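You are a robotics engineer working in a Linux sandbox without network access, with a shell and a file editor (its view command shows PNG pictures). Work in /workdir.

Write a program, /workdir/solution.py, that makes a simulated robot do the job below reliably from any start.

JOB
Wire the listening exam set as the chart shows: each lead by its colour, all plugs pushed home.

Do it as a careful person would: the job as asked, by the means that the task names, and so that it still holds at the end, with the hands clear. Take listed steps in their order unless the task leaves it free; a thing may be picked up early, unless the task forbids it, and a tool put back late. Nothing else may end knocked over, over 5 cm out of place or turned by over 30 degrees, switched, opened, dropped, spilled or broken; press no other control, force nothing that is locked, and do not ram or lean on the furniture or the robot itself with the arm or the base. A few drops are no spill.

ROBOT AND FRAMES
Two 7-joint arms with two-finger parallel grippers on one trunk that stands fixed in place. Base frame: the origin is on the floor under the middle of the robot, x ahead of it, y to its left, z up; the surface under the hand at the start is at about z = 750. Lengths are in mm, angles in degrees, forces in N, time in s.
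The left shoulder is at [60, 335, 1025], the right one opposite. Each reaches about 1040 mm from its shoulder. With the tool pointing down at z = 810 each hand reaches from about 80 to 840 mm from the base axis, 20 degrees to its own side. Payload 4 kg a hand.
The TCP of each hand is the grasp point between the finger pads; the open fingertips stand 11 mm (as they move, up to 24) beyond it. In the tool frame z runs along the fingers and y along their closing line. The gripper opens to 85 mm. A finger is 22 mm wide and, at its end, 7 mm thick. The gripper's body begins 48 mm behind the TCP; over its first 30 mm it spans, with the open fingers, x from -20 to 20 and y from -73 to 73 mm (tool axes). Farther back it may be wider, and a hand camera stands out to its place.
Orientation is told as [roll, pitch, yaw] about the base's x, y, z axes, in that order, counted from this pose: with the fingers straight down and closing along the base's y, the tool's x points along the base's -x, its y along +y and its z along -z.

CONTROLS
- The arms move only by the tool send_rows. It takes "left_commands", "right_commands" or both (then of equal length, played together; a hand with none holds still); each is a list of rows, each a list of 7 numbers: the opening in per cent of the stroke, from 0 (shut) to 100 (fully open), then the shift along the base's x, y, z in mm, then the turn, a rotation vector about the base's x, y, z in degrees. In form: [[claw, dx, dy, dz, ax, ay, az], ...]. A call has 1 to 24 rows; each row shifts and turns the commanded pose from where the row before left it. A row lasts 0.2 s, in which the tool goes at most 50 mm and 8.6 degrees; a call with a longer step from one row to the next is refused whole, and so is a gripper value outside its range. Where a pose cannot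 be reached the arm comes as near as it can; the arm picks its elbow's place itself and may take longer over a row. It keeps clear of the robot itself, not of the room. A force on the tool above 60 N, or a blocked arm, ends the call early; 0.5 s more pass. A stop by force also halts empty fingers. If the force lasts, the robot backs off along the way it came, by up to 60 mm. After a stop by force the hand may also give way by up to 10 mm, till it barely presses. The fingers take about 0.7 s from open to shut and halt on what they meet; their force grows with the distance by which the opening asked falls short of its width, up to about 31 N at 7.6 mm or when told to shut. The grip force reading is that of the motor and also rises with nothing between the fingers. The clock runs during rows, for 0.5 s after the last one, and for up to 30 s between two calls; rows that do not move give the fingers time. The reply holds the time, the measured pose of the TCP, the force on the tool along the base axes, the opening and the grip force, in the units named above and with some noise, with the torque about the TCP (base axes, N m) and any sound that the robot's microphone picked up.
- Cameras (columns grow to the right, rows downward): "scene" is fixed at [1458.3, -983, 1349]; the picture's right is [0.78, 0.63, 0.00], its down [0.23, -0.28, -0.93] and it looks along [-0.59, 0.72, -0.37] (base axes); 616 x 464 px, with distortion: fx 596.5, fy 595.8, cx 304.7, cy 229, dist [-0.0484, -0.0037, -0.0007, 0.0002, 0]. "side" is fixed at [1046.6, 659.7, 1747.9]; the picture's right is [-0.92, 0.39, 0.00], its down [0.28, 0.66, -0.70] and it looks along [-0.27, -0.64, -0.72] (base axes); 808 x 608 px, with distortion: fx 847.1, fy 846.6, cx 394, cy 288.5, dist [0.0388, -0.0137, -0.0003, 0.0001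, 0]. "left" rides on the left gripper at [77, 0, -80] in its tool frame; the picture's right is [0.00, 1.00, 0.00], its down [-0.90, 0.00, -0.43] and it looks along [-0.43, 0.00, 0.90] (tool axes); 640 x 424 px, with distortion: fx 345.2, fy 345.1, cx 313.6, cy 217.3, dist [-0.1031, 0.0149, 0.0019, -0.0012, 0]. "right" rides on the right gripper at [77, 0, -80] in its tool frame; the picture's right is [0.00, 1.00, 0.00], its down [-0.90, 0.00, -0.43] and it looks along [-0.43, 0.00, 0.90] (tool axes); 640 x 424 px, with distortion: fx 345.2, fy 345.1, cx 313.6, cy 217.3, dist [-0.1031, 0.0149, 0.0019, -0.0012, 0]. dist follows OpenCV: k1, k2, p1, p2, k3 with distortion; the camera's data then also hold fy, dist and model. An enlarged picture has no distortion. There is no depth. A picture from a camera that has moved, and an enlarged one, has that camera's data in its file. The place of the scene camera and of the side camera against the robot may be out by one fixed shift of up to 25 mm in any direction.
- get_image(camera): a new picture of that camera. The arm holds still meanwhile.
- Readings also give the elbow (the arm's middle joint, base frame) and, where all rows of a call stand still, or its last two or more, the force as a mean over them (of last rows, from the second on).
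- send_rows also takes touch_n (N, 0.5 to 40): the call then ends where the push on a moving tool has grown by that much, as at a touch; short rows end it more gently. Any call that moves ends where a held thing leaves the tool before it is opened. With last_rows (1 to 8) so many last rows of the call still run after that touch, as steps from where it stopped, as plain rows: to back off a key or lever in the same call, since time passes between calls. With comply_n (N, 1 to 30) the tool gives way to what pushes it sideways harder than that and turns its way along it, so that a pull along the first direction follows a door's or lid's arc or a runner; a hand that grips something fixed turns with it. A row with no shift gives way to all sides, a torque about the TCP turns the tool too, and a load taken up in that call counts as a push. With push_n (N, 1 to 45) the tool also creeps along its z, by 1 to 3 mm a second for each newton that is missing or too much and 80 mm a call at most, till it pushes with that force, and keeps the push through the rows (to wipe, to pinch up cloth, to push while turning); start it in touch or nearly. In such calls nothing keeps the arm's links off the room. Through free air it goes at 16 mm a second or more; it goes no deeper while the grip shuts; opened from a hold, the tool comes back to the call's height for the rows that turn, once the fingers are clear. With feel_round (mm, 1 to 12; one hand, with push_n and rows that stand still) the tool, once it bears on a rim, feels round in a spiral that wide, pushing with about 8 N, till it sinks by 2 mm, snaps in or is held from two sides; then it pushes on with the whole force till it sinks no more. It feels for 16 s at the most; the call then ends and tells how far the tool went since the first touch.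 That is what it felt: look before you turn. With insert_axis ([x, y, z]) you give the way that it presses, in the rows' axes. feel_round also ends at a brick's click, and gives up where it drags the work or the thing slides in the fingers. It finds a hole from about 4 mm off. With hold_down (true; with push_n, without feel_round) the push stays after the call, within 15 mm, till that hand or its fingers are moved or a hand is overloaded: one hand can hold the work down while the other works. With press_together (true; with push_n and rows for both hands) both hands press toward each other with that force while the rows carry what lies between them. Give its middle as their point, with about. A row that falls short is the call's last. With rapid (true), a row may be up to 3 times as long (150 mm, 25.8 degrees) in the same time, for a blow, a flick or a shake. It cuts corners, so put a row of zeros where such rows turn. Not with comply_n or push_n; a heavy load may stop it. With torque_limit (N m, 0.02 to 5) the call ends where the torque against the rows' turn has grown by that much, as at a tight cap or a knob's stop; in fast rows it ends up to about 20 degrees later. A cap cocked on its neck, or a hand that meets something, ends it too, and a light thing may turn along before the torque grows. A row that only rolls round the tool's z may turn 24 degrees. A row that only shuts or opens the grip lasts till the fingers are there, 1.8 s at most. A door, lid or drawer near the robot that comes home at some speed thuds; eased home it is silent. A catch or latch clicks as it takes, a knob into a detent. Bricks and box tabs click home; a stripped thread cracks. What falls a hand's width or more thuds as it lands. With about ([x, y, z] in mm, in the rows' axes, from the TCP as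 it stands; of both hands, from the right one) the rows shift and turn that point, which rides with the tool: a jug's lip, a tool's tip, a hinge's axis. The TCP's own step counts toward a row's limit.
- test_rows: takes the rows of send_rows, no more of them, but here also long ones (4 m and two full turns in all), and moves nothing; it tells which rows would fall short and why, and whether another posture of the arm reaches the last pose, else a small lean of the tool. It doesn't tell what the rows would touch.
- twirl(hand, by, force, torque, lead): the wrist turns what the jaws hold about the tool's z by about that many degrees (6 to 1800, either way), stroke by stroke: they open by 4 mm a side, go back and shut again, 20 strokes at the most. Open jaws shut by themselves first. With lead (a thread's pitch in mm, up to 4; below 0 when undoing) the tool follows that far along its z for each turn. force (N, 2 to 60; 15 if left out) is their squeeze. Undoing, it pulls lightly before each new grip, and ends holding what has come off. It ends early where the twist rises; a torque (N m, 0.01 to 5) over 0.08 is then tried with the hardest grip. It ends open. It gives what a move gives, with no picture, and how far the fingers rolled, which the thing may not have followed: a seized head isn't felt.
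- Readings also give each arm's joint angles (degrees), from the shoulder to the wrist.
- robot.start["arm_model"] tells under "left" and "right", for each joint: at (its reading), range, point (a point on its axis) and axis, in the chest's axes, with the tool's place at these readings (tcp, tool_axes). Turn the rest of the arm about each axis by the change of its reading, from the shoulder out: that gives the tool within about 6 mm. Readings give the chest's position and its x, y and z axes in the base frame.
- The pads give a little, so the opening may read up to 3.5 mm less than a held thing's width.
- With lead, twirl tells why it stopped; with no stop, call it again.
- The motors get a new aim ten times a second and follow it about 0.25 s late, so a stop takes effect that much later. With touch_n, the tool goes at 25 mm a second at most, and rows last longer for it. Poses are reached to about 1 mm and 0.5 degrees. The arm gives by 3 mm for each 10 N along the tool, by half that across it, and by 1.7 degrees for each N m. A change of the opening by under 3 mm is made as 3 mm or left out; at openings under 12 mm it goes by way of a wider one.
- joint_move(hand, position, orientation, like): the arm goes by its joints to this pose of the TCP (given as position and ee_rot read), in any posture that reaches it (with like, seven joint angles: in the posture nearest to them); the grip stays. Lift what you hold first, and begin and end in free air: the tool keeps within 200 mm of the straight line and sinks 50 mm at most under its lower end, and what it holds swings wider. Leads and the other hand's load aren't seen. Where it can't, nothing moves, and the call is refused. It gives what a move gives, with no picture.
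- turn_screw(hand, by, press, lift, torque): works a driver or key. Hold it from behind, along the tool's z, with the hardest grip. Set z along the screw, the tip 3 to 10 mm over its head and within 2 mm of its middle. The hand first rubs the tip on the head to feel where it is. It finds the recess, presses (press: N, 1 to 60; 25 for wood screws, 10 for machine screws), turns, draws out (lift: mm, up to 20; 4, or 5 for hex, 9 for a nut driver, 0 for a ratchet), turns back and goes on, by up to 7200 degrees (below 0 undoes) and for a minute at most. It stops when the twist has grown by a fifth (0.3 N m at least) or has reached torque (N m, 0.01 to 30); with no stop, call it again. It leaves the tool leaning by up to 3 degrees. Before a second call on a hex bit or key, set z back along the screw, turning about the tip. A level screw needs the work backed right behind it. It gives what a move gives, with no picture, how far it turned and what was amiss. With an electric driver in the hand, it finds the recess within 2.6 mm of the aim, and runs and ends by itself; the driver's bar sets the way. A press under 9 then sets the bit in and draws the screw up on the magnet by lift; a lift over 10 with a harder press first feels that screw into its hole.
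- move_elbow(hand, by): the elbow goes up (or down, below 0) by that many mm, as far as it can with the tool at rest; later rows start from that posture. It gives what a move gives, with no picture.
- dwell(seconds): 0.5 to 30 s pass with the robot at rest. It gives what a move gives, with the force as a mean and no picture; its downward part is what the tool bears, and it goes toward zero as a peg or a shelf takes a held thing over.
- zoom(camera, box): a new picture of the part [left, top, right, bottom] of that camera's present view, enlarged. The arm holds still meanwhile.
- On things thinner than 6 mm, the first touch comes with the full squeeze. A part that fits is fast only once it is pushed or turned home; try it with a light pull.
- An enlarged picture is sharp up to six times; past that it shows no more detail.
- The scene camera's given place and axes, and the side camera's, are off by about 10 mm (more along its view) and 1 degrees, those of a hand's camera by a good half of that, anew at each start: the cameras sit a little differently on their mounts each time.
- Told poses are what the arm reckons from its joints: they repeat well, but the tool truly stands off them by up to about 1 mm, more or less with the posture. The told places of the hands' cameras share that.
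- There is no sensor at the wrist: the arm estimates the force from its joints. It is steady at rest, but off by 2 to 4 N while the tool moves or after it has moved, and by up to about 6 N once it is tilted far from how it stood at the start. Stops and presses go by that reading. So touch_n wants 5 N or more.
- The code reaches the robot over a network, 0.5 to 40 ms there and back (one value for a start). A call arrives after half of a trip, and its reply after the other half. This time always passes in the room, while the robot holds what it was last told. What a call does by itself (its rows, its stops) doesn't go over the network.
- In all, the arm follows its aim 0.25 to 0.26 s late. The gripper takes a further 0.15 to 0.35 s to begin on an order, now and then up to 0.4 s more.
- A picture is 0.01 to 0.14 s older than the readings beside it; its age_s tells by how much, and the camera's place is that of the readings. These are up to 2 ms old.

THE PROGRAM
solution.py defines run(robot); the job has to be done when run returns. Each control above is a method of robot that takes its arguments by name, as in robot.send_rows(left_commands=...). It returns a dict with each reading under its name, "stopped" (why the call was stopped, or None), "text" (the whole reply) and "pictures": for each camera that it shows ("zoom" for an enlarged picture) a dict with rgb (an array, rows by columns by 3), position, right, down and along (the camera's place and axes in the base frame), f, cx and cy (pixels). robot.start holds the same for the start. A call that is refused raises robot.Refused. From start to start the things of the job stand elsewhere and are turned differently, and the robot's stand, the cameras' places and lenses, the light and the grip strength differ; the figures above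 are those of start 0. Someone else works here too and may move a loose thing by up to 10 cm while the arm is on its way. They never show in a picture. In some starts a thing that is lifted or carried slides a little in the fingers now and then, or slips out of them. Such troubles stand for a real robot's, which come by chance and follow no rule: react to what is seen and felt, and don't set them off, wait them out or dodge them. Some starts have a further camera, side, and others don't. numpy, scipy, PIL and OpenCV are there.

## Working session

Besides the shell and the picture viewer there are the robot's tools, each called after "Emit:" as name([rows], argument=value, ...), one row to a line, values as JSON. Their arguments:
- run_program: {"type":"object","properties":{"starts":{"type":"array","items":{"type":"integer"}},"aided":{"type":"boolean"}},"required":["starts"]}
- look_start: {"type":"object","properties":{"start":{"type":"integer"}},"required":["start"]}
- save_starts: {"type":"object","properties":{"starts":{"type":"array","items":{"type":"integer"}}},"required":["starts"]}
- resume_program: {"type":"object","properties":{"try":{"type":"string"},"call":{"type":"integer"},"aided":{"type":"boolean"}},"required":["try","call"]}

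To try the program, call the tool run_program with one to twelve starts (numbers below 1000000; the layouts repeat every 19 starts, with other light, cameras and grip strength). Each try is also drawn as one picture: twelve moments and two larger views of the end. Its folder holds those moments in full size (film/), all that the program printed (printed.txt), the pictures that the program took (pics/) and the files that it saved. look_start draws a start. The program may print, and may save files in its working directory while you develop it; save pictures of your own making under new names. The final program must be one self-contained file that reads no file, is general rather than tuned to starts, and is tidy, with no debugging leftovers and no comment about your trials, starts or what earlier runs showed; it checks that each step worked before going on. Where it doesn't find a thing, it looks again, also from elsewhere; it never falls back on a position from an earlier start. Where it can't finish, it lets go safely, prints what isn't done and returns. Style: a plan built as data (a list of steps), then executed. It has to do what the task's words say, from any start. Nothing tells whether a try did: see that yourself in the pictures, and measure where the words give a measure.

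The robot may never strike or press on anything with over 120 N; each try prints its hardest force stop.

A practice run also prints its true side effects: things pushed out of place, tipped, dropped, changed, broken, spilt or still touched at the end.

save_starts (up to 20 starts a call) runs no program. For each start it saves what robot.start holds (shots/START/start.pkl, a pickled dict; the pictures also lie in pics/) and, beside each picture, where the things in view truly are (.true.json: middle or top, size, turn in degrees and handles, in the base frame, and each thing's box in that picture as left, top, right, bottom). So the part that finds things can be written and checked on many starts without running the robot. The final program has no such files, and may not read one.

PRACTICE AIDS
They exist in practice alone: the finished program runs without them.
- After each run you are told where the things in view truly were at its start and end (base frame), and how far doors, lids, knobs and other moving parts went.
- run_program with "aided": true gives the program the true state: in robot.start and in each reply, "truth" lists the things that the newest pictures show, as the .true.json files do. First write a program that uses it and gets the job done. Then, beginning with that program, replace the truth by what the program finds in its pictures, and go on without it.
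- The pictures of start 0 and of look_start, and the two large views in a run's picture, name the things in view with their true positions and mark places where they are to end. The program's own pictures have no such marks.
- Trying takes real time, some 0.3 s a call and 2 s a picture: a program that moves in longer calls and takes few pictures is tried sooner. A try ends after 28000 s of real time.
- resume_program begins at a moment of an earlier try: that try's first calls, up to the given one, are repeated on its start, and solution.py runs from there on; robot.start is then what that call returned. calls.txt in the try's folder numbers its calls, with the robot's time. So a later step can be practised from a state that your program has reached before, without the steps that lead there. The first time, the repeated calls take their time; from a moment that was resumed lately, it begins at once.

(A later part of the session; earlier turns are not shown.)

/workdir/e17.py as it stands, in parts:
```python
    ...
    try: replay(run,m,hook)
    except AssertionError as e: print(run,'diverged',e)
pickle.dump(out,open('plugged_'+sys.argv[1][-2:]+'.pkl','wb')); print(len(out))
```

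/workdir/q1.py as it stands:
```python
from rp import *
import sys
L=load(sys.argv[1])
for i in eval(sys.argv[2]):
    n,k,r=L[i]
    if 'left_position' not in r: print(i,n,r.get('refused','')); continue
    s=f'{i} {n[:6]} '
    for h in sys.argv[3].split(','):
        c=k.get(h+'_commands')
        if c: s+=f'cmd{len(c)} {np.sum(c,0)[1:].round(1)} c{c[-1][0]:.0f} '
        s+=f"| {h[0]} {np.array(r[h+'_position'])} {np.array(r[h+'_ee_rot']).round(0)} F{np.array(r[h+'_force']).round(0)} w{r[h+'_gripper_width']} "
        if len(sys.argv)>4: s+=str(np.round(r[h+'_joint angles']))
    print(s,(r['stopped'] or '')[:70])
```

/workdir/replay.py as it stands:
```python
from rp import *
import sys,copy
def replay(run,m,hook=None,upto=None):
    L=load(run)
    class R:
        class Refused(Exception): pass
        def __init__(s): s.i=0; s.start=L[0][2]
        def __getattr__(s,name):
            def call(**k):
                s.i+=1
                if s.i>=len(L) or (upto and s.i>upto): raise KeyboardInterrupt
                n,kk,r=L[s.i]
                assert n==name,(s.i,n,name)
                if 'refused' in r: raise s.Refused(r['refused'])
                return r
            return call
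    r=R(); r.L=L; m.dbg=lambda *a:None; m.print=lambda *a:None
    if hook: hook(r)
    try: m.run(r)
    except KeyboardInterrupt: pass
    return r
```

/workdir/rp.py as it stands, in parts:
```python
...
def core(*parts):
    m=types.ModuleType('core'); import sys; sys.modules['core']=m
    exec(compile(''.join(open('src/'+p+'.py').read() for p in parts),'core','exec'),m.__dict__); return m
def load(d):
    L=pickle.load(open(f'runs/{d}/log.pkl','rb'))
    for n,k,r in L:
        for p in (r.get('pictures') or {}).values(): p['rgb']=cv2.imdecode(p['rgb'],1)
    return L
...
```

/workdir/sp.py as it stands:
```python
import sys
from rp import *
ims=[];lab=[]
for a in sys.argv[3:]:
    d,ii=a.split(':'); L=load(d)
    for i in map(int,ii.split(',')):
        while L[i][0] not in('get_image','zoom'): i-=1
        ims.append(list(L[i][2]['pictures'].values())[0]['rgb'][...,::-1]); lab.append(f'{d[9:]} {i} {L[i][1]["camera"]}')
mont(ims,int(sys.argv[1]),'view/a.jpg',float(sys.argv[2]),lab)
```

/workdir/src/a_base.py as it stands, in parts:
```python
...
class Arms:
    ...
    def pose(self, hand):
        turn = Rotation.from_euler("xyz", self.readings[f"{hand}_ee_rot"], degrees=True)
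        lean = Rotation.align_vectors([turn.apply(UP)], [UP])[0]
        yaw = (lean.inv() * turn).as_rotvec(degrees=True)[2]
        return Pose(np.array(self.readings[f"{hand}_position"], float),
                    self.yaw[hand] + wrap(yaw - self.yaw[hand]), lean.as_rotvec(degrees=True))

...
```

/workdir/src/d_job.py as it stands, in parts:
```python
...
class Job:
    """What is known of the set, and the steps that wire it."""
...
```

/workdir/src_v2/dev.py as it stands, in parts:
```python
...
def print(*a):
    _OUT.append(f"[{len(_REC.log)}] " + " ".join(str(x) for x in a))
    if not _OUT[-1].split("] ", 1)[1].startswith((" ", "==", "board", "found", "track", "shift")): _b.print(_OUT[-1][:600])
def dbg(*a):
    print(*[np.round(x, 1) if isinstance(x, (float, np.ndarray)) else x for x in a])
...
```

```bash
cd /workdir; grep -n "" runs/016_start46/dbg.txt | sed -n 1,140p | cut -c1-250 | sed 's/^[0-9]*://' | grep -v "feed 1\|plugged" | sed -n 28,110p
```

```text
[195]  hover left [-0.9 -0.4 -3.6] 762.5 -0.4 0.7 0
[197]  down ('right', array([ 0.3, -0.1,  0.7]), np.float64(0.5)) ('left', array([ 0.4, -0.1, -0.1]), np.float64(0.4))
[207]  held right [-21.1   0.   19.7] -0.6 narrow [-0.3  0.1 -0.3] 0.5 0.7 wide [-1.4 -0.   0.7] 1.2 0.0
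[210]  held right [-21.1   0.1  19.7] -0.6 narrow [-0.4 -0.2 -0.2] 0.3 0.7 wide [-0.8 -0.3  0.2] 0.5 -0.0
[210]  socket AMPLIFIER 5 True [-0.5  0.   0. ]
[224]  feed 0 13.7 [-4.8 -1.  -2.1] -0:0 2:0 4:0 6:-0 7:-0 9:0 12:-0 14:1 15:1 15:4 16:6 20:4 21:5 22:7
[234]  held left [-20.9   0.   19.2] 0.6 narrow [0.1 0.3 0.6] -0.3 0.6 wide [ 1.1  0.6 -0.3] -1.4 0.0
[237]  held left [-20.9   0.3  19.2] 0.6 narrow [0.1 0.  0.4] -0.4 0.6 wide [-0.1 -0.   0.7] -0.3 -0.0
[237]  socket DESK E True [-0.7  0.5  0. ]
[256]  feed 0 14.1 [ 2.4 -0.4 -1.2] -0:0 1:0 4:1 6:1 8:2 10:2 12:2 13:2 15:4 16:6 16:8 18:7 19:8 19:8 21:9 21:9 22:11
[259] == push home at AMPLIFIER 5 292.2
[290] == push home at DESK E 324.2
[325] == plug in the green lead 357.8
[331] track [627.8   0.1 791. ] 0.0 7 set()
[336]  hover right [-0.8 -1.1 -5.5] 755.5 -4.9 0.6 0
[337]  hover left [-0.5 -1.6  0.4] 761.4 -0.2 0.6 4
[339]  down ('right', array([ 0.3,  0.8, -0.3]), np.float64(0.3)) ('left', array([-0.1,  0.2,  0. ]), np.float64(0.2))
[349]  held right [-21.7  -0.   20.5] 4.8 narrow [-0.5 -0.2 -0.3] 0.1 0.7 wide [-0.5 -0.2 -0.3] 0.1 0.0
[352]  held right [-21.7  -0.2  20.5] 4.8 narrow [-0.5  0.3 -0.4] 0.0 0.6 wide [-1.7  0.   0.5] 1.5 0.0
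[352]  socket AMPLIFIER 3 True [-1.   0.1  0. ]
[374]  feed 0 14.1 [-3.   1.4 -0.7] -0:0 2:-0 4:-1 6:-0 7:1 11:-0 11:0 14:1 15:3 16:5 16:7(4,-2) 17:9(4,-2) 17:10(5,-4) 17:8(4,-1) 17:10 17:11(5,-1) 17:11(5,-2) 17:11(5,0) 17:13(4,-0) 17:13(5,-0)
[380]  held right [-21.7   0.1  20.5] 4.8 narrow [-0.3  0.1 -0.5] 0.1 0.4 wide [-4.4 -0.3 -1.2] 0.8 0.3
[383]  held right [-26.2  -0.2  19.3] 4.0 narrow [ 0.1  0.2 -0. ] -0.2 0.7 wide [-1.8  0.   1.3] 1.8 0.0
[383]  socket AMPLIFIER 3 True [7.9 1.1 0. ]
[405]  feed 0 14.4 [-2.2  0.6  0.3] -1:0 2:1 4:1 6:-0 7:-0 9:2 12:-0 13:1 15:1(4,-1) 16:2 17:5(5,-1) 18:8(7,-2) 18:8(7,-2) 18:10(6,-1) 18:10 18:14(7,-1) 18:13(8,-3) 18:10(6,0) 18:14(7,-1) 18:9 18:14(6,-1) 18:14(8,-1)
[410]  held right [-26.2  -0.   19.3] 4.0 narrow [-3.  -0.1 -1.9] 1.1 0.7 wide [-3.6 -0.1 -1.4] 1.2 -0.0
[413]  held right [-26.2  -0.1  19.3] 4.0 narrow [-1.2 -0.  -0.4] -0.9 0.4 wide [-3.2  0.  -1.6] 0.8 0.2
[413]  socket AMPLIFIER 3 False [0. 0. 0.]
[416] plug in the green lead: a hand fell short of its goal
[429] == plug in the green lead 464.6
[433] track [627.3  -5.3 791. ] -0.2 1 {'AMPLIFIER 3'}
[437] track [637.8  -0.8 791. ] -0.2 6 {'AMPLIFIER 3'}
[445] track [638.   -1.2 791. ] -0.2 7 set()
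[477] found {'green': [(725, 62, 762, -173, 0.67)]}
[483]  hover left [-0.6 -0.5 -1.2] 760.6 -0.3 0.7 3
[485]  down ('left', array([-0.3,  0.3,  0.2]), np.float64(1.6))
[495]  held left [-20.8   0.   18.6] -1.7 narrow [-0.2  0.3 -1.1] 2.1 0.6 wide [ 1.3  0.5 -1.4] -1.2 0.0
[500]  held left [-20.8   0.3  18.6] -1.7 narrow [ 1.  -0.1 -0.4] 2.7 0.5 wide [ 2.2  0.2 -4.3] 7.1 0.1
[500]  socket AMPLIFIER 3 False [0. 0. 0.]
[503] plug in the green lead: a move was stopped: stopped in row 1 (left hand): the arm was blocked; the commanded pose is now the measured one
[512] == plug in the green lead 560.5
[516] track [638.   -1.2 791. ] -0.2 0 {'DESK C', 'AMPLIFIER 3'}
[520] track [633.   -3.4 791. ] -2.6 1 {'DESK C', 'AMPLIFIER 3'}
[528] track [627.3  -0.1 791. ] 0.6 6 {'AMPLIFIER 3'}
[528] plug in the green lead: the sockets are not where they were
[528] == plug in the green lead 574.5
[532] track [627.1  -0.1 791. ] 0.6 7 set()
[548] found {'green': [(740, 23, 769, -165, 0.6), (633, 54, 763, 176, 0.51)]}
[559] plug in the green lead: a green plug is not where it was
[562] == push home at AMPLIFIER 3 609.6
[562] == push home at DESK C 609.6
[562] == plug in the grey lead 609.6
[566] track [627.4   0.  791. ] 0.6 5 set()
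[571]  hover right [-0.3  0.9  1.6] 760.4 1.5 0.7 4
[572]  hover left [ 0.2  0.3 -3.3] 761.8 -0.1 0.7 4
[574]  down ('right', array([ 0.3, -0.3,  0.3]), np.float64(3.9)) ('left', array([0.5, 0.5, 0.8]), np.float64(0.9))
[584]  held right [-20.9   0.   18.7] -1.5 narrow [-0.3  0.3  0.4] -0.9 0.6 wide [ 0.6  0.1 -0.6] -1.7 0.0
[587]  held right [-20.9   0.3  18.7] -1.5 narrow [-0.5  0.3 -1.5] 2.2 0.5 wide [-2.2 -0.2 -3.6] 10.4 0.0
[587]  socket PLAYER OUT True [-0.7 -0.5  0. ]
[599]  feed 0 14.1 [-2.3 -0.1  0.5] 0:0 2:-1 5:-1 6:-0 8:2 11:1 13:0 15:1 16:3 17:6 20:3 22:3
[609]  held left [-20.4   0.   19.9] 0.1 narrow [0.1 0.3 0.1] -0.1 0.7 wide [ 0.5  0.4 -0.3] -0.5 0.0
[612]  held left [-20.4   0.3  19.9] 0.1 narrow [-0.1  0.2 -0.2] 1.0 0.7 wide [ 1.3  0.3 -2.4] 0.6 -0.0
[612]  socket AMPLIFIER IN True [0.3 0.  0. ]
[626]  feed 0 14.1 [ 1.  -0.9  0.8] 0:0 2:0 4:1 6:0 8:1 10:1 12:0 13:2 15:4 16:5 17:7 19:6 21:6 23:6
[629] == push home at PLAYER OUT 676.2
[657] == push home at AMPLIFIER IN 705.1
[686] == plug in the blue lead 732.5
[692] track [627.6  -0.2 791. ] 0.7 4 set()
[697]  hover right [-0.2  0.8  0.8] 761.0 0.3 0.7 11
[698]  hover left [ 0.4  0.9 -2.6] 760.9 1.3 0.7 10
[700]  down ('right', array([ 0.7, -0.2,  0.8]), np.float64(2.3)) ('left', array([-0.6,  0.1,  0.5]), np.float64(0.7))
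[710]  held right [-21.5  -0.   19.9] -0.1 narrow [-0.1 -0.   0.1] -0.1 0.7 wide [-0.5 -0.1  0.5] 0.1 0.0
[713]  held right [-21.5  -0.   19.9] -0.1 narrow [-0.5  0.   0.3] 0.2 0.6 wide [-3.2 -0.3  2.5] 3.1 0.0
[713]  socket AMPLIFIER 4 True [-0.9 -0.1  0. ]
[730]  feed 0 13.7 [-1.2 -0.3  0.3] 1:0 2:-1 5:0 6:-0 8:0 10:-0 12:0 15:2 15:3 16:5 16:8 16:9 17:8 19:6 22:5
[740]  held left [-21.   -0.   19.5] -1.4 narrow [0.4 0.4 0. ] -1.0 0.6 wide [ 1.4  0.6 -1.2] -2.0 0.0
[743]  held left [-21.    0.4  19.5] -1.4 narrow [ 0.1 -0.1 -0. ] -0.2 0.6 wide [ 1.3  0.1 -1. ] -2.0 0.0
[743]  socket DESK D True [-0.4  0.2  0. ]
[757]  feed 0 13.7 [ 0.3 -0.7  1.6] -1:0 1:0 4:-0 6:-0 7:0 9:1 12:1 13:2 16:1 16:2 17:4 19:4 21:4 23:5
[760] == push home at AMPLIFIER 4 805.8
[797] == push home at DESK D 838.9
```

View /workdir/runs/016_start46/film.png

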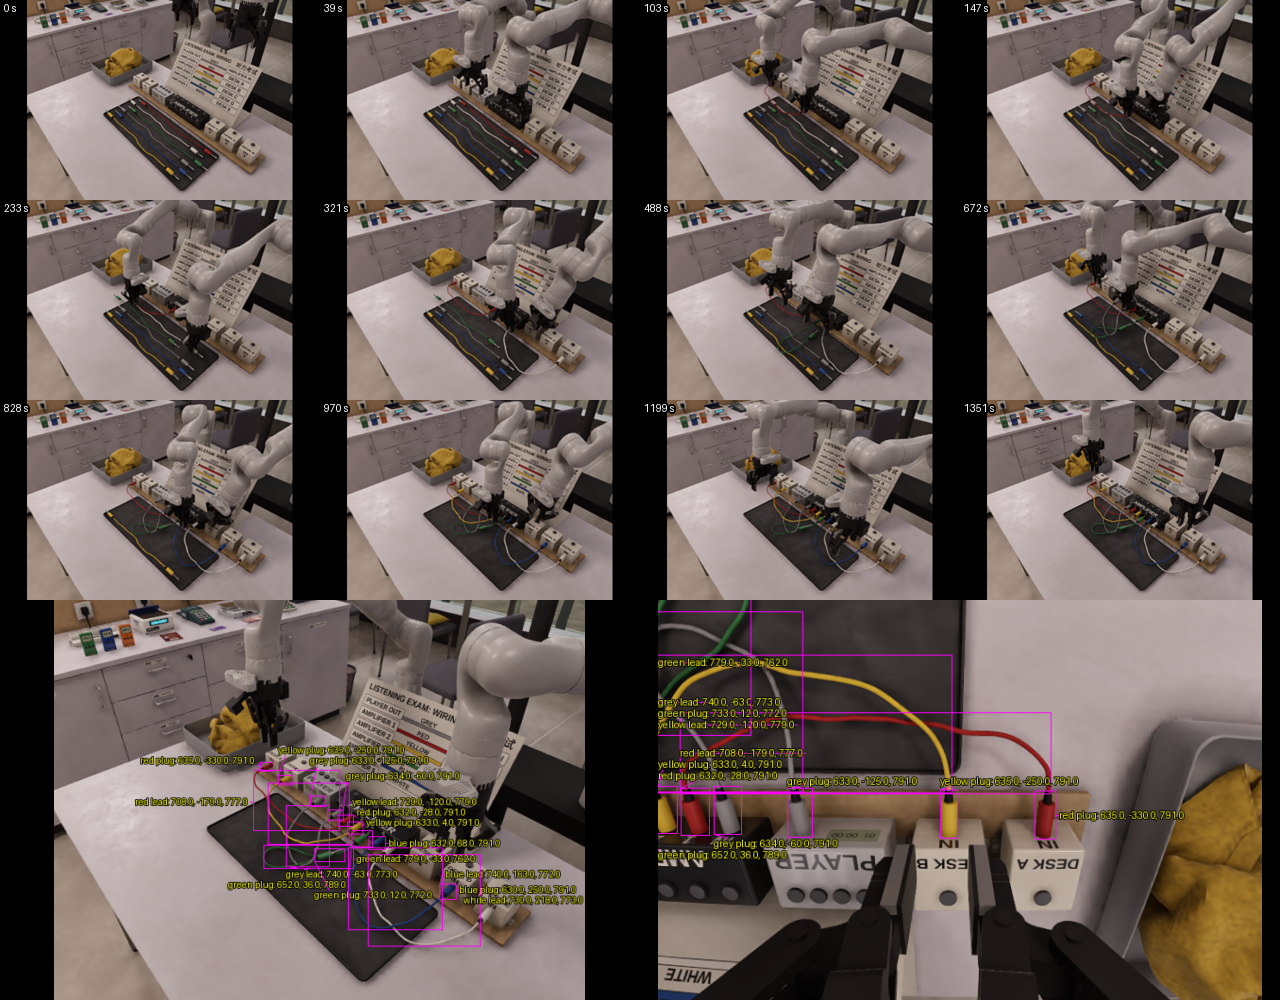

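```bash
cd /workdir; python q1.py 016_start46 "list(range(352,379))+list(range(403,417))" right | cut -c1-150; python - <<'E'
import pickle
L=pickle.load(open('runs/016_start46/log.pkl','rb'))
for i in (336,349,352,380,383,410,413):
    print(i,L[i][0],[(t['name'],t['centre'],t['tilt'],t['yaw']) for t in L[i][2].get('truth',[]) if t['name'] in('green plug','red plug')])
E
python sp.py 3 0.8 016_start46:349,352,380,383,410,413
```

```text
352 send_r cmd2 [-6.4  1.3 -0.4 -2.5 -0.1  0.1] c0 | r [684.3  33.6 807.9] [ -10.   -5. -179.] F[ 1. -0. -0.] w13.7  
353 send_r cmd1 [ 0.9 -0.5  1.4  0.5  0.1 -0.4] c0 | r [686.   33.2 810.2] [ -10.   -5. -179.] F[ 1. -0.  0.] w13.7  
354 send_r cmd1 [-0.8 -0.1 -0.9 -0.3  0.   0.2] c0 | r [685.5  32.5 809.4] [ -10.   -5. -179.] F[ 1. -1. -0.] w13.7  
355 send_r cmd1 [-2.   0.1  0.   0.1 -0.2  0.3] c0 | r [683.3  32.4 809.5] [ -10.   -5. -179.] F[ 1. -1.  0.] w13.7  
356 send_r cmd1 [-2.   0.2  0.  -0.2 -0.   0.3] c0 | r [681.2  33.  809.6] [ -10.   -5. -179.] F[ 0. -2.  0.] w13.7  
357 send_r cmd1 [-2.  -0.1  0.  -0.2 -0.   0.3] c0 | r [679.5  33.1 809.5] [ -10.   -5. -178.] F[ 1. -0.  1.] w13.7  
358 send_r cmd1 [-2.   0.2  0.3  0.4 -0.1  0.3] c0 | r [677.8  33.3 809.5] [ -10.   -4. -178.] F[ 2. -0. -1.] w13.7  
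359 send_r cmd1 [-2.   0.2 -0.2 -0.1  0.   0.3] c0 | r [674.6  33.9 808.7] [ -10.   -4. -178.] F[1. 1. 0.] w13.7  
360 send_r cmd1 [-2.   0.1  0.2 -0.1 -0.   0.3] c0 | r [673.9  34.1 809.1] [ -10.   -5. -178.] F[1. 0. 0.] w13.7  
361 send_r cmd1 [-2.  -0.1  0.   0.2 -0.1  0.3] c0 | r [671.6  34.3 809.3] [ -10.   -4. -177.] F[ 2.  1. -1.] w13.7  
362 send_r cmd1 [-2.   0.  -0.2  0.1  0.1  0.3] c0 | r [670.6  34.3 809.2] [ -10.   -4. -177.] F[ 4.  2. -2.] w13.7  
363 send_r cmd1 [-2.   0.3 -0.5 -0.2  0.1  0.3] c0 | r [669.4  34.1 809.4] [ -10.   -4. -177.] F[ 6.  2. -1.] w13.7  
364 send_r cmd1 [-2.   0.4 -0.1 -0.2  0.1  0.3] c0 | r [668.9  34.5 809.4] [ -10.   -4. -177.] F[ 8.  3. -2.] w13.7  
365 send_r cmd1 [-1.7  0.2 -0.4  0.2  0.1  0.3] c0 | r [668.2  34.5 809.6] [ -10.   -4. -177.] F[10.  3. -2.] w13.7  
366 send_r cmd1 [-0.3  0.4  1.   0.   0.3  0.3] c0 | r [668.3  34.6 809.3] [ -10.   -4. -176.] F[11.  4. -4.] w13.7  
367 send_r cmd1 [ 0.2  0.5 -2.4 -0.1 -0.1  0.3] c0 | r [668.4  34.8 809.2] [ -10.   -5. -176.] F[10.  3. -1.] w13.7  
368 send_r cmd1 [-1.3  1.5 -0.2 -0.1 -0.3  0.3] c0 | r [668.3  34.9 809.3] [ -10.   -4. -176.] F[11.  2. -1.] w13.7  
369 send_r cmd1 [-0.4 -1.8 -0.2  0.1 -0.1  0.3] c0 | r [668.3  34.9 809.3] [ -10.   -4. -176.] F[12.  4. -1.] w13.7  
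370 send_r cmd1 [-0.1  0.2  1.3  0.1 -0.1  0.3] c0 | r [668.2  34.9 809.3] [ -10.   -4. -176.] F[12.  4. -3.] w14.1  
371 send_r cmd1 [-0.4  0.3 -2.1  0.1 -0.   0.3] c0 | r [668.2  34.9 809.3] [ -10.   -4. -176.] F[13.  4. -0.] w14.1  
372 send_r cmd1 [-0.8  1.6  0.   0.   0.1  0.3] c0 | r [668.2  34.9 809.3] [ -10.   -4. -176.] F[14.  3. -0.] w14.1  
373 send_r cmd1 [-0.3 -1.5 -0.  -0.1  0.   0.3] c0 | r [668.1  34.8 809.3] [ -11.   -4. -175.] F[14.  4. -1.] w14.1  
374 send_r cmd4 [30.1  0.   0.   0.   0.   0. ] c0 | r [679.4  36.9 805.7] [ -10.   -6. -174.] F[-19.  -4.   5.] w14.1  
375 send_r cmd3 [27.8 -7.2 36.7 10.3 -1.  -5.1] c0 | r [718.2  28.4 842.7] [ -20.   -3. -178.] F[ 2. -1.  1.] w13.7  
376 send_r cmd1 [-11.    1.3  -0.3   0.2   1.6  -0.1] c0 | r [706.3  29.4 842.2] [ -20.   -5. -178.] F[ 2. -0.  1.] w13.7  
377 send_r cmd2 [ 12.9  -0.9 -19.2   4.1  -0.2  -0.1] c0 | r [720.2  29.  822.9] [ -25.   -4. -178.] F[1. 0. 0.] w13.7  
378 dwell | r [720.3  28.7 823.4] [ -25.   -4. -178.] F[ 1. -0.  0.] w13.7  
403 send_r cmd1 [-2.  -0.7  0.2  0.1 -0.   0.3] c0 | r [680.2  35.7 808.2] [ -14.   -2. -174.] F[15.  6. -0.] w14.4  
404 send_r cmd1 [ 0.6 -1.6 -0.2 -0.1  0.1  0.3] c0 | r [680.2  35.7 808.2] [ -14.   -3. -174.] F[15.  8. -0.] w14.4  
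405 send_r cmd4 [31.  0.  0.  0.  0.  0.] c0 | r [702.1  33.3 805. ] [ -14.   -3. -172.] F[ 1.  0. -0.] w13.7  
406 send_r cmd2 [ 9.2 -3.1 36.4  6.5  1.1 -6.8] c0 | r [712.7  30.7 841.5] [ -20.   -4. -179.] F[ 1.  1. -0.] w13.7  
407 send_r cmd2 [ 10.6  -1.8 -19.6   4.6  -0.2  -0.1] c0 | r [723.5  28.2 820.6] [ -25.   -3. -178.] F[ 2. -0.  0.] w13.7  
408 dwell | r [723.4  28.3 820.6] [ -25.   -3. -178.] F[ 2. -0.  0.] w13.7  
409 zoom 
410 send_r cmd3 [-28.1   4.1 -12.6 -12.7   0.2  -0.2] c0 | r [697.1  33.7 808.6] [ -12.   -4. -180.] F[ 6.  1. -1.] w13.7  
411 dwell | r [697.1  33.5 808.6] [ -12.   -4. -180.] F[ 6.  1. -1.] w13.7  
412 zoom 
413 send_r cmd1 [-4.  -0.2  0.7 -2.  -0.5  0.2] c0 | r [696.8  32.3 809.7] [ -10.   -2. -180.] F[10.  2. -2.] w13.7  
414 send_r cmd1 [-3.7  1.  -0.4 -0.1  0.6  0.6] c0 | r [696.7  32.4 810.9] [ -10.   -2. -180.] F[17.  3. -2.] w13.7  
415 send_r cmd1 [-3.6  0.9 -1.6  0.   0.7  0.1] c0 | r [685.9  34.9 806.8] [ -10.   -4. -179.] F[ 4.  0. -1.] w13.7  
416 send_r cmd1 [ 2.  -4.2 24.6  0.   0.   0. ] c0 | r [683.6  34.5 815.1] [ -10.   -5. -178.] F[  8.   8. -10.] w13.7  
336 zoom [('red plug', [632.0, -330.0, 791.0], 90, -113.0), ('red plug', [632.0, -28.0, 791.0], 90, -79.0), ('green plug', [759.0, -325.0, 758.0], 84, 32.0), ('green plug', [760.0, 93.0, 761.0], 90, -179.0)]
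349 send_rows [('red plug', [632.0, -330.0, 791.0], 90, -113.0), ('red plug', [632.0, -28.0, 791.0], 90, -79.0), ('green plug', [674.0, 35.0, 792.0], 89, 80.0), ('green plug', [688.0, 236.0, 825.0], 90, -92.0)]
352 send_rows [('red plug', [632.0, -330.0, 791.0], 90, -114.0), ('red plug', [632.0, -28.0, 791.0], 90, -79.0), ('green plug', [667.0, 36.0, 791.0], 89, 32.0), ('green plug', [688.0, 236.0, 825.0], 90, -92.0)]
380 send_rows [('red plug', [641.0, -328.0, 791.0], 90, -114.0), ('red plug', [641.0, -27.0, 791.0], 90, -79.0), ('green plug', [673.0, 36.0, 793.0], 89, 84.0), ('green plug', [688.0, 236.0, 825.0], 90, -91.0)]
383 send_rows [('red plug', [641.0, -328.0, 791.0], 90, -113.0), ('red plug', [641.0, -27.0, 791.0], 90, -79.0), ('green plug', [678.0, 37.0, 792.0], 89, 81.0), ('green plug', [688.0, 236.0, 825.0], 90, -91.0)]
410 send_rows [('red plug', [643.0, -328.0, 791.0], 90, -113.0), ('red plug', [643.0, -27.0, 791.0], 90, -78.0), ('green plug', [673.0, 37.0, 794.0], 90, 91.0), ('green plug', [688.0, 235.0, 825.0], 90, -91.0)]
413 send_rows [('red plug', [643.0, -328.0, 791.0], 90, -113.0), ('red plug', [643.0, -27.0, 791.0], 90, -78.0), ('green plug', [673.0, 36.0, 794.0], 89, 73.0), ('green plug', [688.0, 236.0, 825.0], 90, -91.0)]
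```

View /workdir/view/a.jpg

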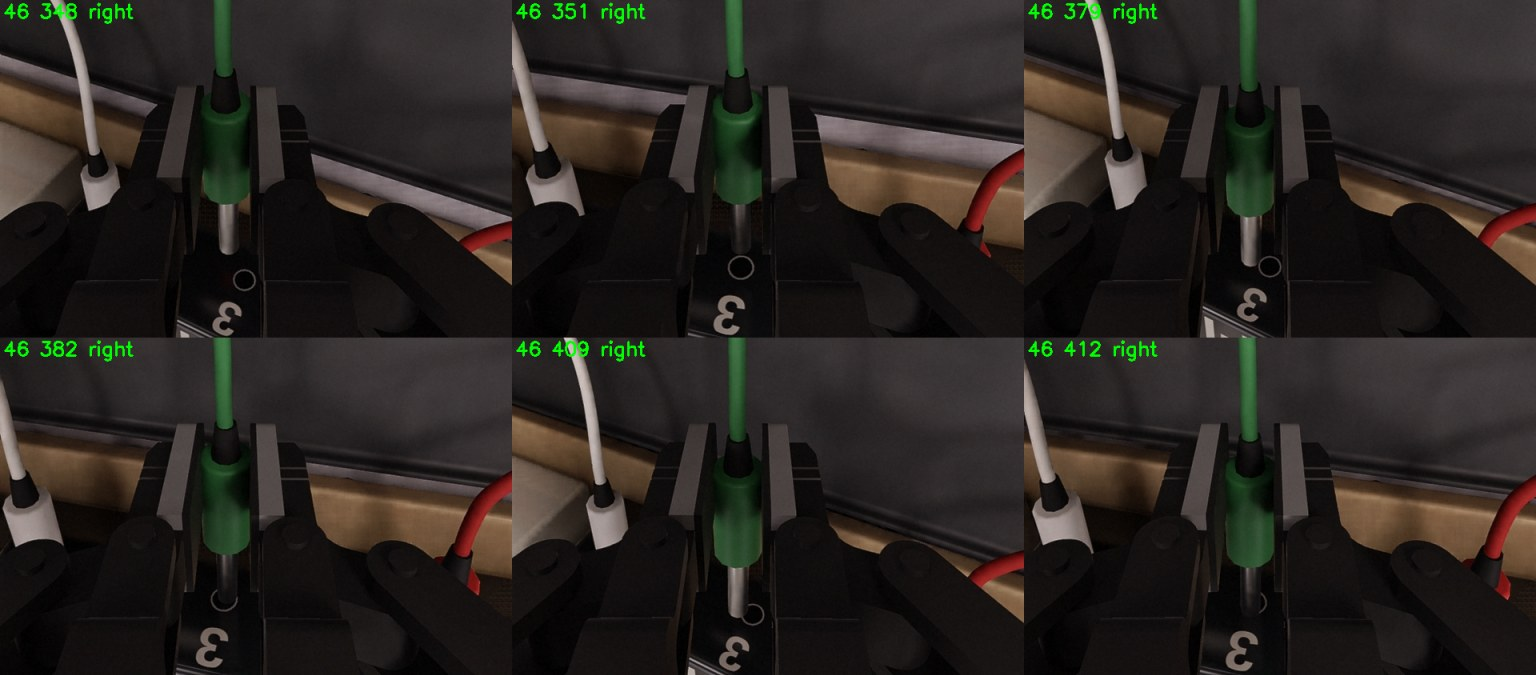

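```bash
cd /workdir; python q1.py 016_start46 "list(range(416,430))" left,right | cut -c1-230; python q1.py 016_start46 "list(range(486,513))" left | cut -c1-170;  grep -n "" runs/016_start46/dbg.txt | cut -c1-200 | sed 's/^[0-9]*://' | sed -n '/inspect/,$p' | grep -v plugged | head -24; python q1.py 016_start46 "list(range(1016,1025))" left,right | cut -c1-230
```

```text
416 send_r | l [704.9 236.3 843.9] [ -0.  -0. 180.] F[-0. -1.  0.] w13.7 cmd1 [ 2.  -4.2 24.6  0.   0.   0. ] c0 | r [683.6  34.5 815.1] [ -10.   -5. -178.] F[  8.   8. -10.] w13.7  
417 send_r | l [704.8 236.1 844. ] [ -0.  -0. 180.] F[-0. -0.  1.] w13.7 cmd1 [ 4.3 -3.8 16.3  0.2 -0.8 -0.2] c0 | r [685.2  31.4 810.9] [  -9.   -6. -179.] F[ 8.  2. -9.] w13.7  stopped in row 1 (right hand): the arm was blocked;
418 send_r | l [704.6 236.1 844.4] [ -0.   0. 180.] F[-1. -0.  1.] w13.7 cmd1 [0. 0. 0. 0. 0. 0.] c25 | r [686.   32.2 809.1] [  -9.   -5. -179.] F[ 0. -1. -0.] w21.3  
419 dwell | l [704.6 236.2 844.4] [ -0.   0. 180.] F[-1. -0.  1.] w13.7 | r [685.9  32.2 808.8] [  -9.   -5. -179.] F[ 1. -1.  0.] w21.3  
420 send_r | l [704.6 236.1 844.4] [ -0.   0. 180.] F[-1.  0.  1.] w13.7 cmd1 [ 2.3 -3.9 24.6  0.   0.   0. ] c25 | r [685.2  27.4 842.2] [ -10.   -6. -179.] F[-0. -1.  1.] w21.3  
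421 send_r | l [704.5 236.  844.4] [ -0.  -0. 180.] F[-1.  0.  1.] w13.7 cmd2 [ 0.   0.  18.8 -7.9 -6.8 -0.2] c25 | r [685.3  26.8 860.5] [  -1.    1. -179.] F[ 1. -1. -0.] w21.3  
422 send_r | l [704.5 236.2 844.2] [ -0.  -0. 180.] F[-2.  1.  0.] w13.7 cmd7 [ -17.5 -256.7   40.5   -1.2    0.7   -0.6] c25 | r [ 668.  -228.7  901. ] [  -0.   -0. -180.] F[ 0. -0.  1.] w21.3  
423 send_r cmd10 [  38.6 -175.9   16.8   -1.2   -4.1    0. ] c0 | l [743.3  60.1 861. ] [   1.    4. -180.] F[-2. -1. -2.] w13.7 | r [ 667.9 -228.9  900.9] [  -0.   -0. -180.] F[ 1. -0.  1.] w21.3  
424 send_r cmd8 [ -0.2   0.2 -76.7   0.5   2.   -0.1] c0 | l [744.   60.3 784.6] [  1.   2. 180.] F[-2.  0.  2.] w13.7 | r [ 667.9 -228.6  901. ] [  -0.   -0. -180.] F[ 1. -0.  1.] w21.3  
425 send_r cmd1 [0. 0. 0. 0. 0. 0.] c25 | l [744.   60.4 785.1] [  1.   2. 180.] F[-1.  0.  1.] w21.7 | r [ 667.9 -228.7  900.9] [  -0.   -0. -180.] F[ 1. -0.  1.] w21.3  
426 dwell | l [743.9  60.4 784.9] [  1.   2. 180.] F[-1.  0.  1.] w21.7 | r [ 667.9 -228.7  900.9] [  -0.   -0. -180.] F[ 1. -0.  1.] w21.3  
427 send_r cmd1 [-1.   0.3 25.   0.   0.   0. ] c25 | l [742.7  60.1 809. ] [  1.   2. 180.] F[-2. -0.  0.] w21.7 | r [ 667.9 -228.7  900.9] [  -0.   -0. -180.] F[ 1. -0.  1.] w21.3  
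428 send_r cmd2 [ 0.   0.  52.  -0.4 -1.7  0. ] c25 | l [742.4  60.3 861.6] [   1.    4. -180.] F[1. 0. 1.] w21.7 | r [ 667.9 -228.7  900.8] [  -0.   -0. -180.] F[ 0. -0.  1.] w21.3  
429 send_r cmd6 [-96.6 142.8  -0.6   0.9   3.9   0. ] c25 | l [646.  203.7 861.2] [  0.  -0. 180.] F[-3.  1.  1.] w21.7 cmd6 [-22.1 231.8 -39.8  -0.2  -0.1  -0.2] c25 | r [645.4   3.2 861.5] [ -0.   0. 180.] F[ 2. -1.  1.] w21.3  
486 dwell | l [744.4  64.1 779.9] [   0.    2. -173.] F[-2.  1.  2.] w13.7  
487 send_r cmd2 [-0.5  0.1 15.   0.   0.   0. ] c0 | l [744.3  64.3 795.5] [   0.    2. -173.] F[-3.  1. -1.] w13.7  
488 send_r cmd6 [  0.   -0.  104.5  -0.   -4.    0.1] c0 | l [743.9  63.6 899.7] [   1.    6. -173.] F[-2. -1.  0.] w13.7  
489 send_r cmd2 [ -0.8 -29.2   6.3  -0.4  -2.   -6.8] c0 | l [743.   34.6 905.7] [   2.    8. -180.] F[-2. -0.  1.] w13.7  
490 send_r cmd4 [-28.1   0.4 -63.    0.2   8.   -0.5] c0 | l [715.2  35.9 842.3] [  1.   0. 180.] F[-2. -0.  1.] w13.7  
491 send_r cmd1 [-0.3 -0.9  0.4 -0.2  0.1 -0.1] c0 | l [714.8  34.3 842.8] [  2.  -0. 179.] F[-4.  0.  1.] w13.7  
492 send_r cmd2 [ 12.1   1.7 -19.2  -3.4  -0.1   0.4] c0 | l [726.7  36.3 824.5] [  5.   0. 180.] F[-2.  1.  1.] w13.7  
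493 dwell | l [726.8  36.4 824.1] [  5.   0. 180.] F[-2.  1.  0.] w13.7  
494 zoom 
495 send_r cmd3 [-27.9  -1.5 -15.4   5.1   0.2  -0.2] c0 | l [707.6  35.1 817.6] [   0.    1. -180.] F[12. -2.  4.] w13.7  
496 send_r cmd2 [-8.7 -0.2 -8.9  0.3  1.1 -0.4] c0 | l [706.3  35.8 815.6] [   0.    1. -180.] F[22. -4. 10.] w13.7  
497 send_r cmd1 [-7.4 -0.9 -6.9  0.   1.2 -0.2] c0 | l [701.2  36.4 812.2] [  0.   1. 180.] F[25. -2. 13.] w13.7  
498 dwell | l [701.2  36.3 812.1] [  0.   1. 180.] F[25. -2. 13.] w13.7  
499 zoom 
500 send_r cmd3 [-11.9  -1.2  -4.1   0.1  -8.2   0. ] c0 | l [694.   36.4 811.8] [   0.    9. -180.] F[28. -0. 16.] w13.7  
501 send_r cmd2 [-4.7 -1.3 -3.8  0.2  0.5 -0.3] c0 | l [691.7  36.2 810.7] [ -0.   9. 180.] F[29.  1. 19.] w13.7  
502 send_r cmd1 [-2.4 -1.1 -2.7 -0.2  0.2 -0.2] c0 | l [690.5  35.7 809.7] [  0.   9. 180.] F[-1.  0.  2.] w13.7  stopped in row 1 (left hand): the arm was blocked; the c
503 send_r | l [690.6  35.8 809.8] [  0.   9. 180.] F[-1.  0.  2.] w13.7  
504 send_r cmd1 [-3.9  0.1 24.7  0.   0.   0. ] c0 | l [685.8  35.7 835. ] [  0.   9. 180.] F[-0. -0. -1.] w13.7  
505 send_r cmd2 [ 0.   0.  26.   0.1  8.9  0. ] c0 | l [685.6  36.  860. ] [ -0.  -0. 180.] F[-0.  0. -0.] w13.7  
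506 send_r cmd4 [66.5 -7.3  1.  -1.6 -8.1  0.2] c0 | l [752.7  28.7 860.6] [   2.    8. -180.] F[-3. -0.  0.] w13.7  
507 send_r cmd8 [ -0.6   0.  -70.5   0.5   1.9  -0. ] c0 | l [751.9  28.9 790.2] [   1.    6. -180.] F[-4. -1.  1.] w13.7  
508 send_r cmd1 [0. 0. 0. 0. 0. 0.] c25 | l [751.9  28.8 790.1] [   1.    6. -180.] F[-3. -1.  1.] w21.3  
509 dwell | l [751.9  28.8 790.1] [   1.    6. -180.] F[-4. -1.  1.] w21.3  
510 send_r cmd1 [-2.8  0.5 24.8  0.   0.   0. ] c25 | l [748.2  28.9 813.6] [   1.    6. -180.] F[-3. -0. -0.] w21.3  
511 send_r cmd2 [ 0.   0.  47.4  1.1 -1.5  0.1] c25 | l [749.   28.7 862.7] [  0.   8. 180.] F[-1. -1. -2.] w21.3  
512 send_r cmd7 [-92.4 173.   -1.7   0.2   7.6  -0.2] c25 | l [656.7 201.5 860.8] [ -0.   0. 180.] F[-2.  1. -1.] w21.3  
[974] == inspect the plugs 1020.8
[998] == find the leads 1041.0
[1014] found {'green': [(729, 9, 764, 166, 0.58), (636, 52, 766, -180, 0.51)]}
[1014] == plug in the green lead 1060.9
[1018] track [627.3  -0.1 791. ] 0.6 2 set()
[1023] plug in the green lead: a hand fell short of its goal
[1026] == plug in the green lead 1076.4
[1030] track [627.2  -0.2 791. ] 0.6 2 set()
[1046] found {'green': [(729, 10, 765, 165, 0.61), (636, 53, 766, 179, 0.51)]}
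[1051] plug in the green lead: a hand fell short of its goal
[1054] == plug in the green lead 1109.5
[1058] track [627.1  -0.2 791. ] 0.6 2 set()
[1074] found {'green': [(730, 10, 764, 163, 0.58), (636, 54, 764, 178, 0.49)]}
[1079] plug in the green lead: a hand fell short of its goal
[1082] == plug in the green lead 1143.3
[1086] track [627.6  -0.4 791. ] 0.7 2 set()
[1102] found {'green': [(730, 11, 766, 163, 0.59), (636, 53, 765, 178, 0.51)]}
[1107] plug in the green lead: a hand fell short of its goal
[1110] == push home at AMPLIFIER 3 1176.5
[1110] == push home at DESK C 1176.5
[1110] == inspect the plugs 1176.5
[1132] == find the leads 1194.7
[1148] found {'green': [(729, 10, 764, 164, 0.6), (636, 52, 766, -179, 0.5)]}
[1148] == plug in the green lead 1215.2
1016 get_image 
1017 get_image 
1018 send_r | l [643.5 203.2 861.2] [   0.    0. -180.] F[-4.  1. -2.] w21.3 cmd7 [  24.8 -240.3   40.3   -0.     0.1    0.1] c25 | r [ 669.7 -235.8  901.8] [   0.    0. -180.] F[ 1. -0.  0.] w21.3  
1019 send_r cmd4 [  13.2 -150.6   -0.2    0.1    0.2    0.2] c25 | l [658.1  53.7 861.1] [   0.   -0. -179.] F[-0. -0.  0.] w21.3 | r [ 669.7 -236.4  901.2] [   0.    0. -180.] F[ 1. -1.  1.] w21.3  
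1020 send_r cmd3 [ -1.4  -1.1 -49.8   0.   -0.1  -0.4] c25 | l [657.7  52.4 820.9] [  -0.    0. -180.] F[-4.  3. 15.] w21.7 | r [ 669.3 -236.5  901.5] [   0.    0. -180.] F[ 0. -1.  1.] w21.3  
1021 send_r cmd1 [-1.   0.2 -9.6 -0.1  0.1  0.1] c25 | l [657.6  52.1 820.7] [  -0.    0. -180.] F[-5.  3. 27.] w22.0 | r [ 668.9 -236.5  901.8] [   0.    0. -180.] F[ 1. -1.  1.] w21.3  
1022 send_r cmd1 [-0.9  0.5 -9.4 -0.2  0.4  0.2] c25 | l [657.8  52.1 820.6] [   0.    0. -179.] F[-8.  5. 38.] w22.4 | r [ 668.7 -236.5  902. ] [   0.    0. -180.] F[ 1. -1.  1.] w21.3  
1023 send_r cmd1 [-0.1 -0.  25.   0.   0.   0. ] c25 | l [657.2  53.1 821. ] [   0.   -0. -179.] F[ 2. -0.  7.] w21.3 | r [ 669.4 -236.5  901.4] [   0.    0. -180.] F[ 1. -1.  1.] w21.3  
1024 send_r cmd1 [ 0.5 -1.  24.6  0.3 -0.3  0. ] c25 | l [655.6  51.8 842.4] [   0.   -0. -179.] F[-3. -0.  1.] w21.3 | r [ 669.4 -236.4  901.3] [   0.    0. -180.] F[ 1. -2.  1.] w21.3  
```

```bash
cd /workdir; python sp.py 3 0.8 016_start46:444,448,494,499,536,552
```

```text
(no output)
```

View /workdir/view/a.jpg

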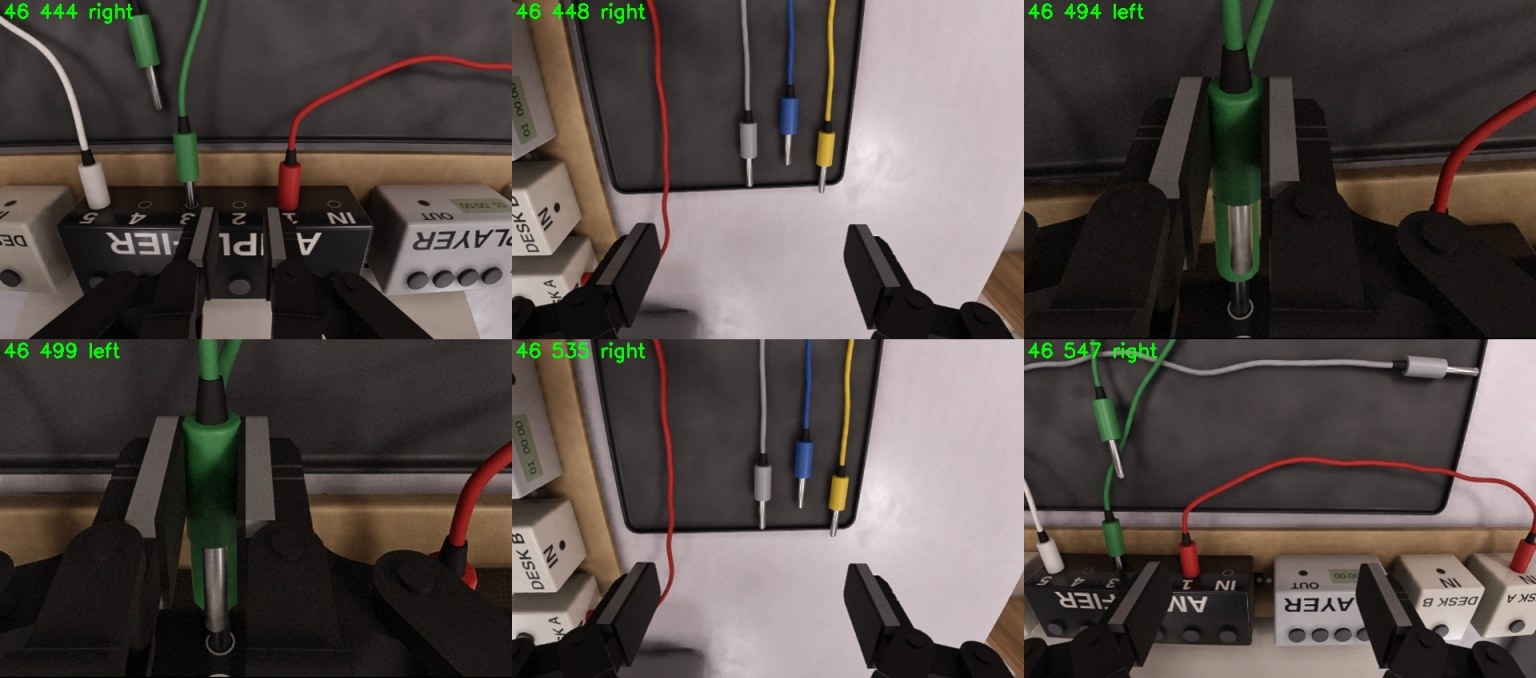

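```bash
cd /workdir; for s in 45 47 48 49 50 46; do echo "== $s"; python - <<E
import re
L=open('runs/016_start$s/dbg.txt').read().split('\n')
name=''
for l in L:
    if ' socket ' in l: name=l.split(' socket ')[1][:14]
    if '== push' in l: name=l.split(' at ')[1][:14]
    if ' feed ' in l:
        tr=re.findall(r'(-?\d+):(-?\d+)',l); mx=max(int(b) for a,b in tr); snap=l.split('feed ')[1][0]
        if (snap=='0' and (mx>9 or len(tr)>16)) or (snap=='1' and mx>22): print(name,l[:200])
    if ' held ' in l:
        g=float(l.split()[-1])
        if g>0.04: print(l[:170])
    if 'not seen' in l or 'False' in l or 'slipped' in l or 'shift' in l: print(l[:150])
    if ' plugged ' in l and 'not seen' not in l:
        g=float(re.search(r'\[\s*(-?[\d.]+)',l.split('plugged')[1]).group(1))
        if g>16 or 2.5<g<9 or g<-4: print(l)
E
done 2>&1 | cut -c1-220
```

```text
== 45
AMPLIFIER 1 Tr [107]  feed 0 13.9 [-1.5  0.2  1.1] 0:0 2:-1 4:0 6:1 8:1 10:3 12:3 14:3 15:5 16:8 17:9 17:9 17:10 18:10 18:10 19:9 21:9 22:10
[174] shift green [  -0.2 -140.    -0. ] 140.0
DESK B True [- [774]  feed 0 13.6 [ 0.5  1.7 -0.8] 1:0 2:-0 4:1 6:1 8:1 10:2 11:3 14:2 16:4 16:7 17:8 17:9 17:10 17:9 18:8 20:8 21:8 22:10
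AMPLIFIER 2 Tr [804]  feed 0 13.9 [-0.8  1.3  2.5] -0:0 2:-1 4:0 5:1 8:1 10:0 11:2 14:3 15:3 16:5 16:6 17:8 17:9 17:9 17:10 17:10 22:2
== 47
[167] shift green [  -0.3 -140.    -0. ] 140.0
[373]  held left [-21.4   0.1  19.8] 0.6 narrow [-0.4  0.2 -0.2] 1.2 0.6 wide [-4.3 -0.   3.6] 6.0 0.1
AMPLIFIER IN T [516]  feed 0 13.9 [ 2.3 -0.3  1.4] 0:0 1:0 4:-0 6:1 7:-0 9:1 11:2 14:1 14:2 15:5 17:7 18:5 20:6 21:6 22:10
== 48
AMPLIFIER 1 Tr [106]  feed 0 13.9 [-0.3  1.2  0.6] -0:0 1:-1 3:-1 6:0 8:1 10:1 11:2 14:3 15:5 15:6 16:7 16:8 18:9 19:10 19:10 21:8 22:9
[178] shift green [  -0.3 -140.    -0. ] 140.0
[358]  held right [-21.1   0.   21.5] 5.0 narrow [-1.6  0.5 -1.5] 1.9 0.6 wide [-3.1  0.5 -2. ] 6.4 0.2
AMPLIFIER IN T [533]  feed 0 13.7 [-1.1  0.7  1. ] 0:0 2:0 4:2 6:-0 7:2 10:1 12:2 13:3 14:5 14:7 15:9 15:8 15:10 16:10 16:9 19:6 21:8 21:10 22:12
== 49
[172] shift green [  -0.1 -140.     0. ] 140.0
AMPLIFIER 5 Tr [234]  feed 0 14.0 [ 0.6  0.3 -1.6] 0:0 2:0 3:1 6:1 9:-0 10:1 12:0 14:2 15:3 15:5 16:7 18:8 18:9 18:9 19:9 21:9 21:9 22:11
[384]  held left [-20.7   0.4  19. ] 0.0 narrow [-0.5 -0.  -0.4] 1.3 0.6 wide [-5.2 -0.1  4.1] 6.4 0.1
== 50
[170] shift green [  -0.1 -140.    -0. ] 140.0
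AMPLIFIER 3 Tr [367]  feed 0 13.5 [-1.1 -0.7  0.6] -1:0 2:0 3:0 5:-1 6:0 6:3 6:7 6:11 6:9 6:8 13:-0(-4,1) 15:2(-3,-4) 16:5(-1,-5) 18:6(-1,-4) 21:3 22:4
AMPLIFIER IN T [526]  feed 0 13.5 [-2.1  1.3 -1. ] 1:0 2:-0 4:1 6:0 8:1 9:2 12:2 13:4 14:3 17:3 18:4 19:6 20:7 21:8 21:8 21:9 21:10 21:9 22:12
AMPLIFIER 4 Tr [630]  feed 0 13.5 [-1.  -0.4 -0.8] 0:0 2:1 4:2 7:2 8:3 11:3 12:3 15:2 15:4 16:6 16:8 17:9 17:9 18:9 20:9 21:8 22:9
AMPLIFIER 4 66 [692]  feed 1 9.2 [-20.6   3.   37.8] 0:0 1:-1 3:1 3:3 3:7 3:10 3:13 4:16 4:16 5:17 5:18 5:20 5:19 5:23 5:20 8:18 10:20 10:21 12:21 14:20 16:20
DESK B True [- [773]  feed 0 13.5 [-2.2  0.6 -0.4] -1:0 2:0 3:1 6:0 8:1 10:3 11:3 13:2 15:4 15:6 16:9 16:11 16:6(1,4) 16:10 16:10 18:9 20:9 22:9
DESK B 822.0 [863]  feed 1 8.9 [-19.3   8.2  36.3] 0:0 1:2 4:3 5:5 4:7 5:10 6:12 6:13 6:14 7:17 7:18 7:18 7:20 7:20 8:22 8:22 8:21 8:23 12:17 14:17 15:19 17:20
== 46
[166] shift green [  -0.1 -140.    -0. ] 140.0
DESK E True [- [256]  feed 0 14.1 [ 2.4 -0.4 -1.2] -0:0 1:0 4:1 6:1 8:2 10:2 12:2 13:2 15:4 16:6 16:8 18:7 19:8 19:8 21:9 21:9 22:11
AMPLIFIER 3 Tr [374]  feed 0 14.1 [-3.   1.4 -0.7] -0:0 2:-0 4:-1 6:-0 7:1 11:-0 11:0 14:1 15:3 16:5 16:7(4,-2) 17:9(4,-2) 17:10(5,-4) 17:8(4,-1) 17:10 17:11(5,-1) 17:11(5,-2) 17:11(5,0) 17:13(4,-0) 17:13(5,-0)
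[380]  held right [-21.7   0.1  20.5] 4.8 narrow [-0.3  0.1 -0.5] 0.1 0.4 wide [-4.4 -0.3 -1.2] 0.8 0.3
AMPLIFIER 3 Tr [405]  feed 0 14.4 [-2.2  0.6  0.3] -1:0 2:1 4:1 6:-0 7:-0 9:2 12:-0 13:1 15:1(4,-1) 16:2 17:5(5,-1) 18:8(7,-2) 18:8(7,-2) 18:10(6,-1) 18:10 18:14(7,-1) 18:13(8,-3) 18:10(6,0) 18:14(7,-1) 18:9 18:14(6
[413]  held right [-26.2  -0.1  19.3] 4.0 narrow [-1.2 -0.  -0.4] -0.9 0.4 wide [-3.2  0.  -1.6] 0.8 0.2
[413]  socket AMPLIFIER 3 False [0. 0. 0.]
[500]  held left [-20.8   0.3  18.6] -1.7 narrow [ 1.  -0.1 -0.4] 2.7 0.5 wide [ 2.2  0.2 -4.3] 7.1 0.1
[500]  socket AMPLIFIER 3 False [0. 0. 0.]
AMPLIFIER 4 80 [792]  feed 1 8.7 [-22.    3.7  36. ] 0:0 1:1 3:1 3:5 3:7 4:10 4:13 5:15 5:18 5:17 5:19 5:19 6:21 6:20 6:20 6:23 6:21 9:18 11:18 14:18 15:18
[825] shift yellow [-25.    9.7   0. ] 36.8
```

```bash
cd /workdir; rm -rf src_v3; cp -r src src_v3; cat > e20.py <<'E'
from replay import *
out=[]
for run in sys.argv[1:]:
    m=core('../src_v3/a_base','../src_v3/b_board','../src_v3/c_plug','../src_v3/d_job')
    def hook(r):
        def see(s,hand,view,margin,old=m.Job.see_held):
            p=s.arms.pose(hand); h=s.held[hand]
            old(s,hand,view,margin); g=s.held[hand]
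            T=[t for t in r.L[r.i][2]['truth'] if 'plug' in t['name']]
            t=min(T,key=lambda t:np.linalg.norm(np.array(t['centre'])-p.at))
            pic=dict(view.picture); pic['rgb']=cv2.imencode('.png',np.asarray(pic['rgb']))[1]
            out.append(dict(run=run,i=r.i,hand=hand,name=s.bound_for[hand],doubtful=margin>0.05,pose=(p.at,p.yaw,p.lean),prior=(h.front,h.axis),post=(g.front,g.axis),pic=pic,err=copy.deepcopy(s.arms.camera_error),truth=t,board=(s.board.middle,s.board.yaw)))
        m.Job.see_held=see
    try: replay(run,m,hook)
    except AssertionError as e: print(run,'diverged',e)
pickle.dump(out,open('held_'+sys.argv[1][-2:]+'.pkl','wb')); print(len(out))
E
timeout 560 python e20.py 016_start45 016_start47 016_start48 & timeout 560 python e20.py 016_start49 016_start50 016_start46; wait
```

```text
72
76
```

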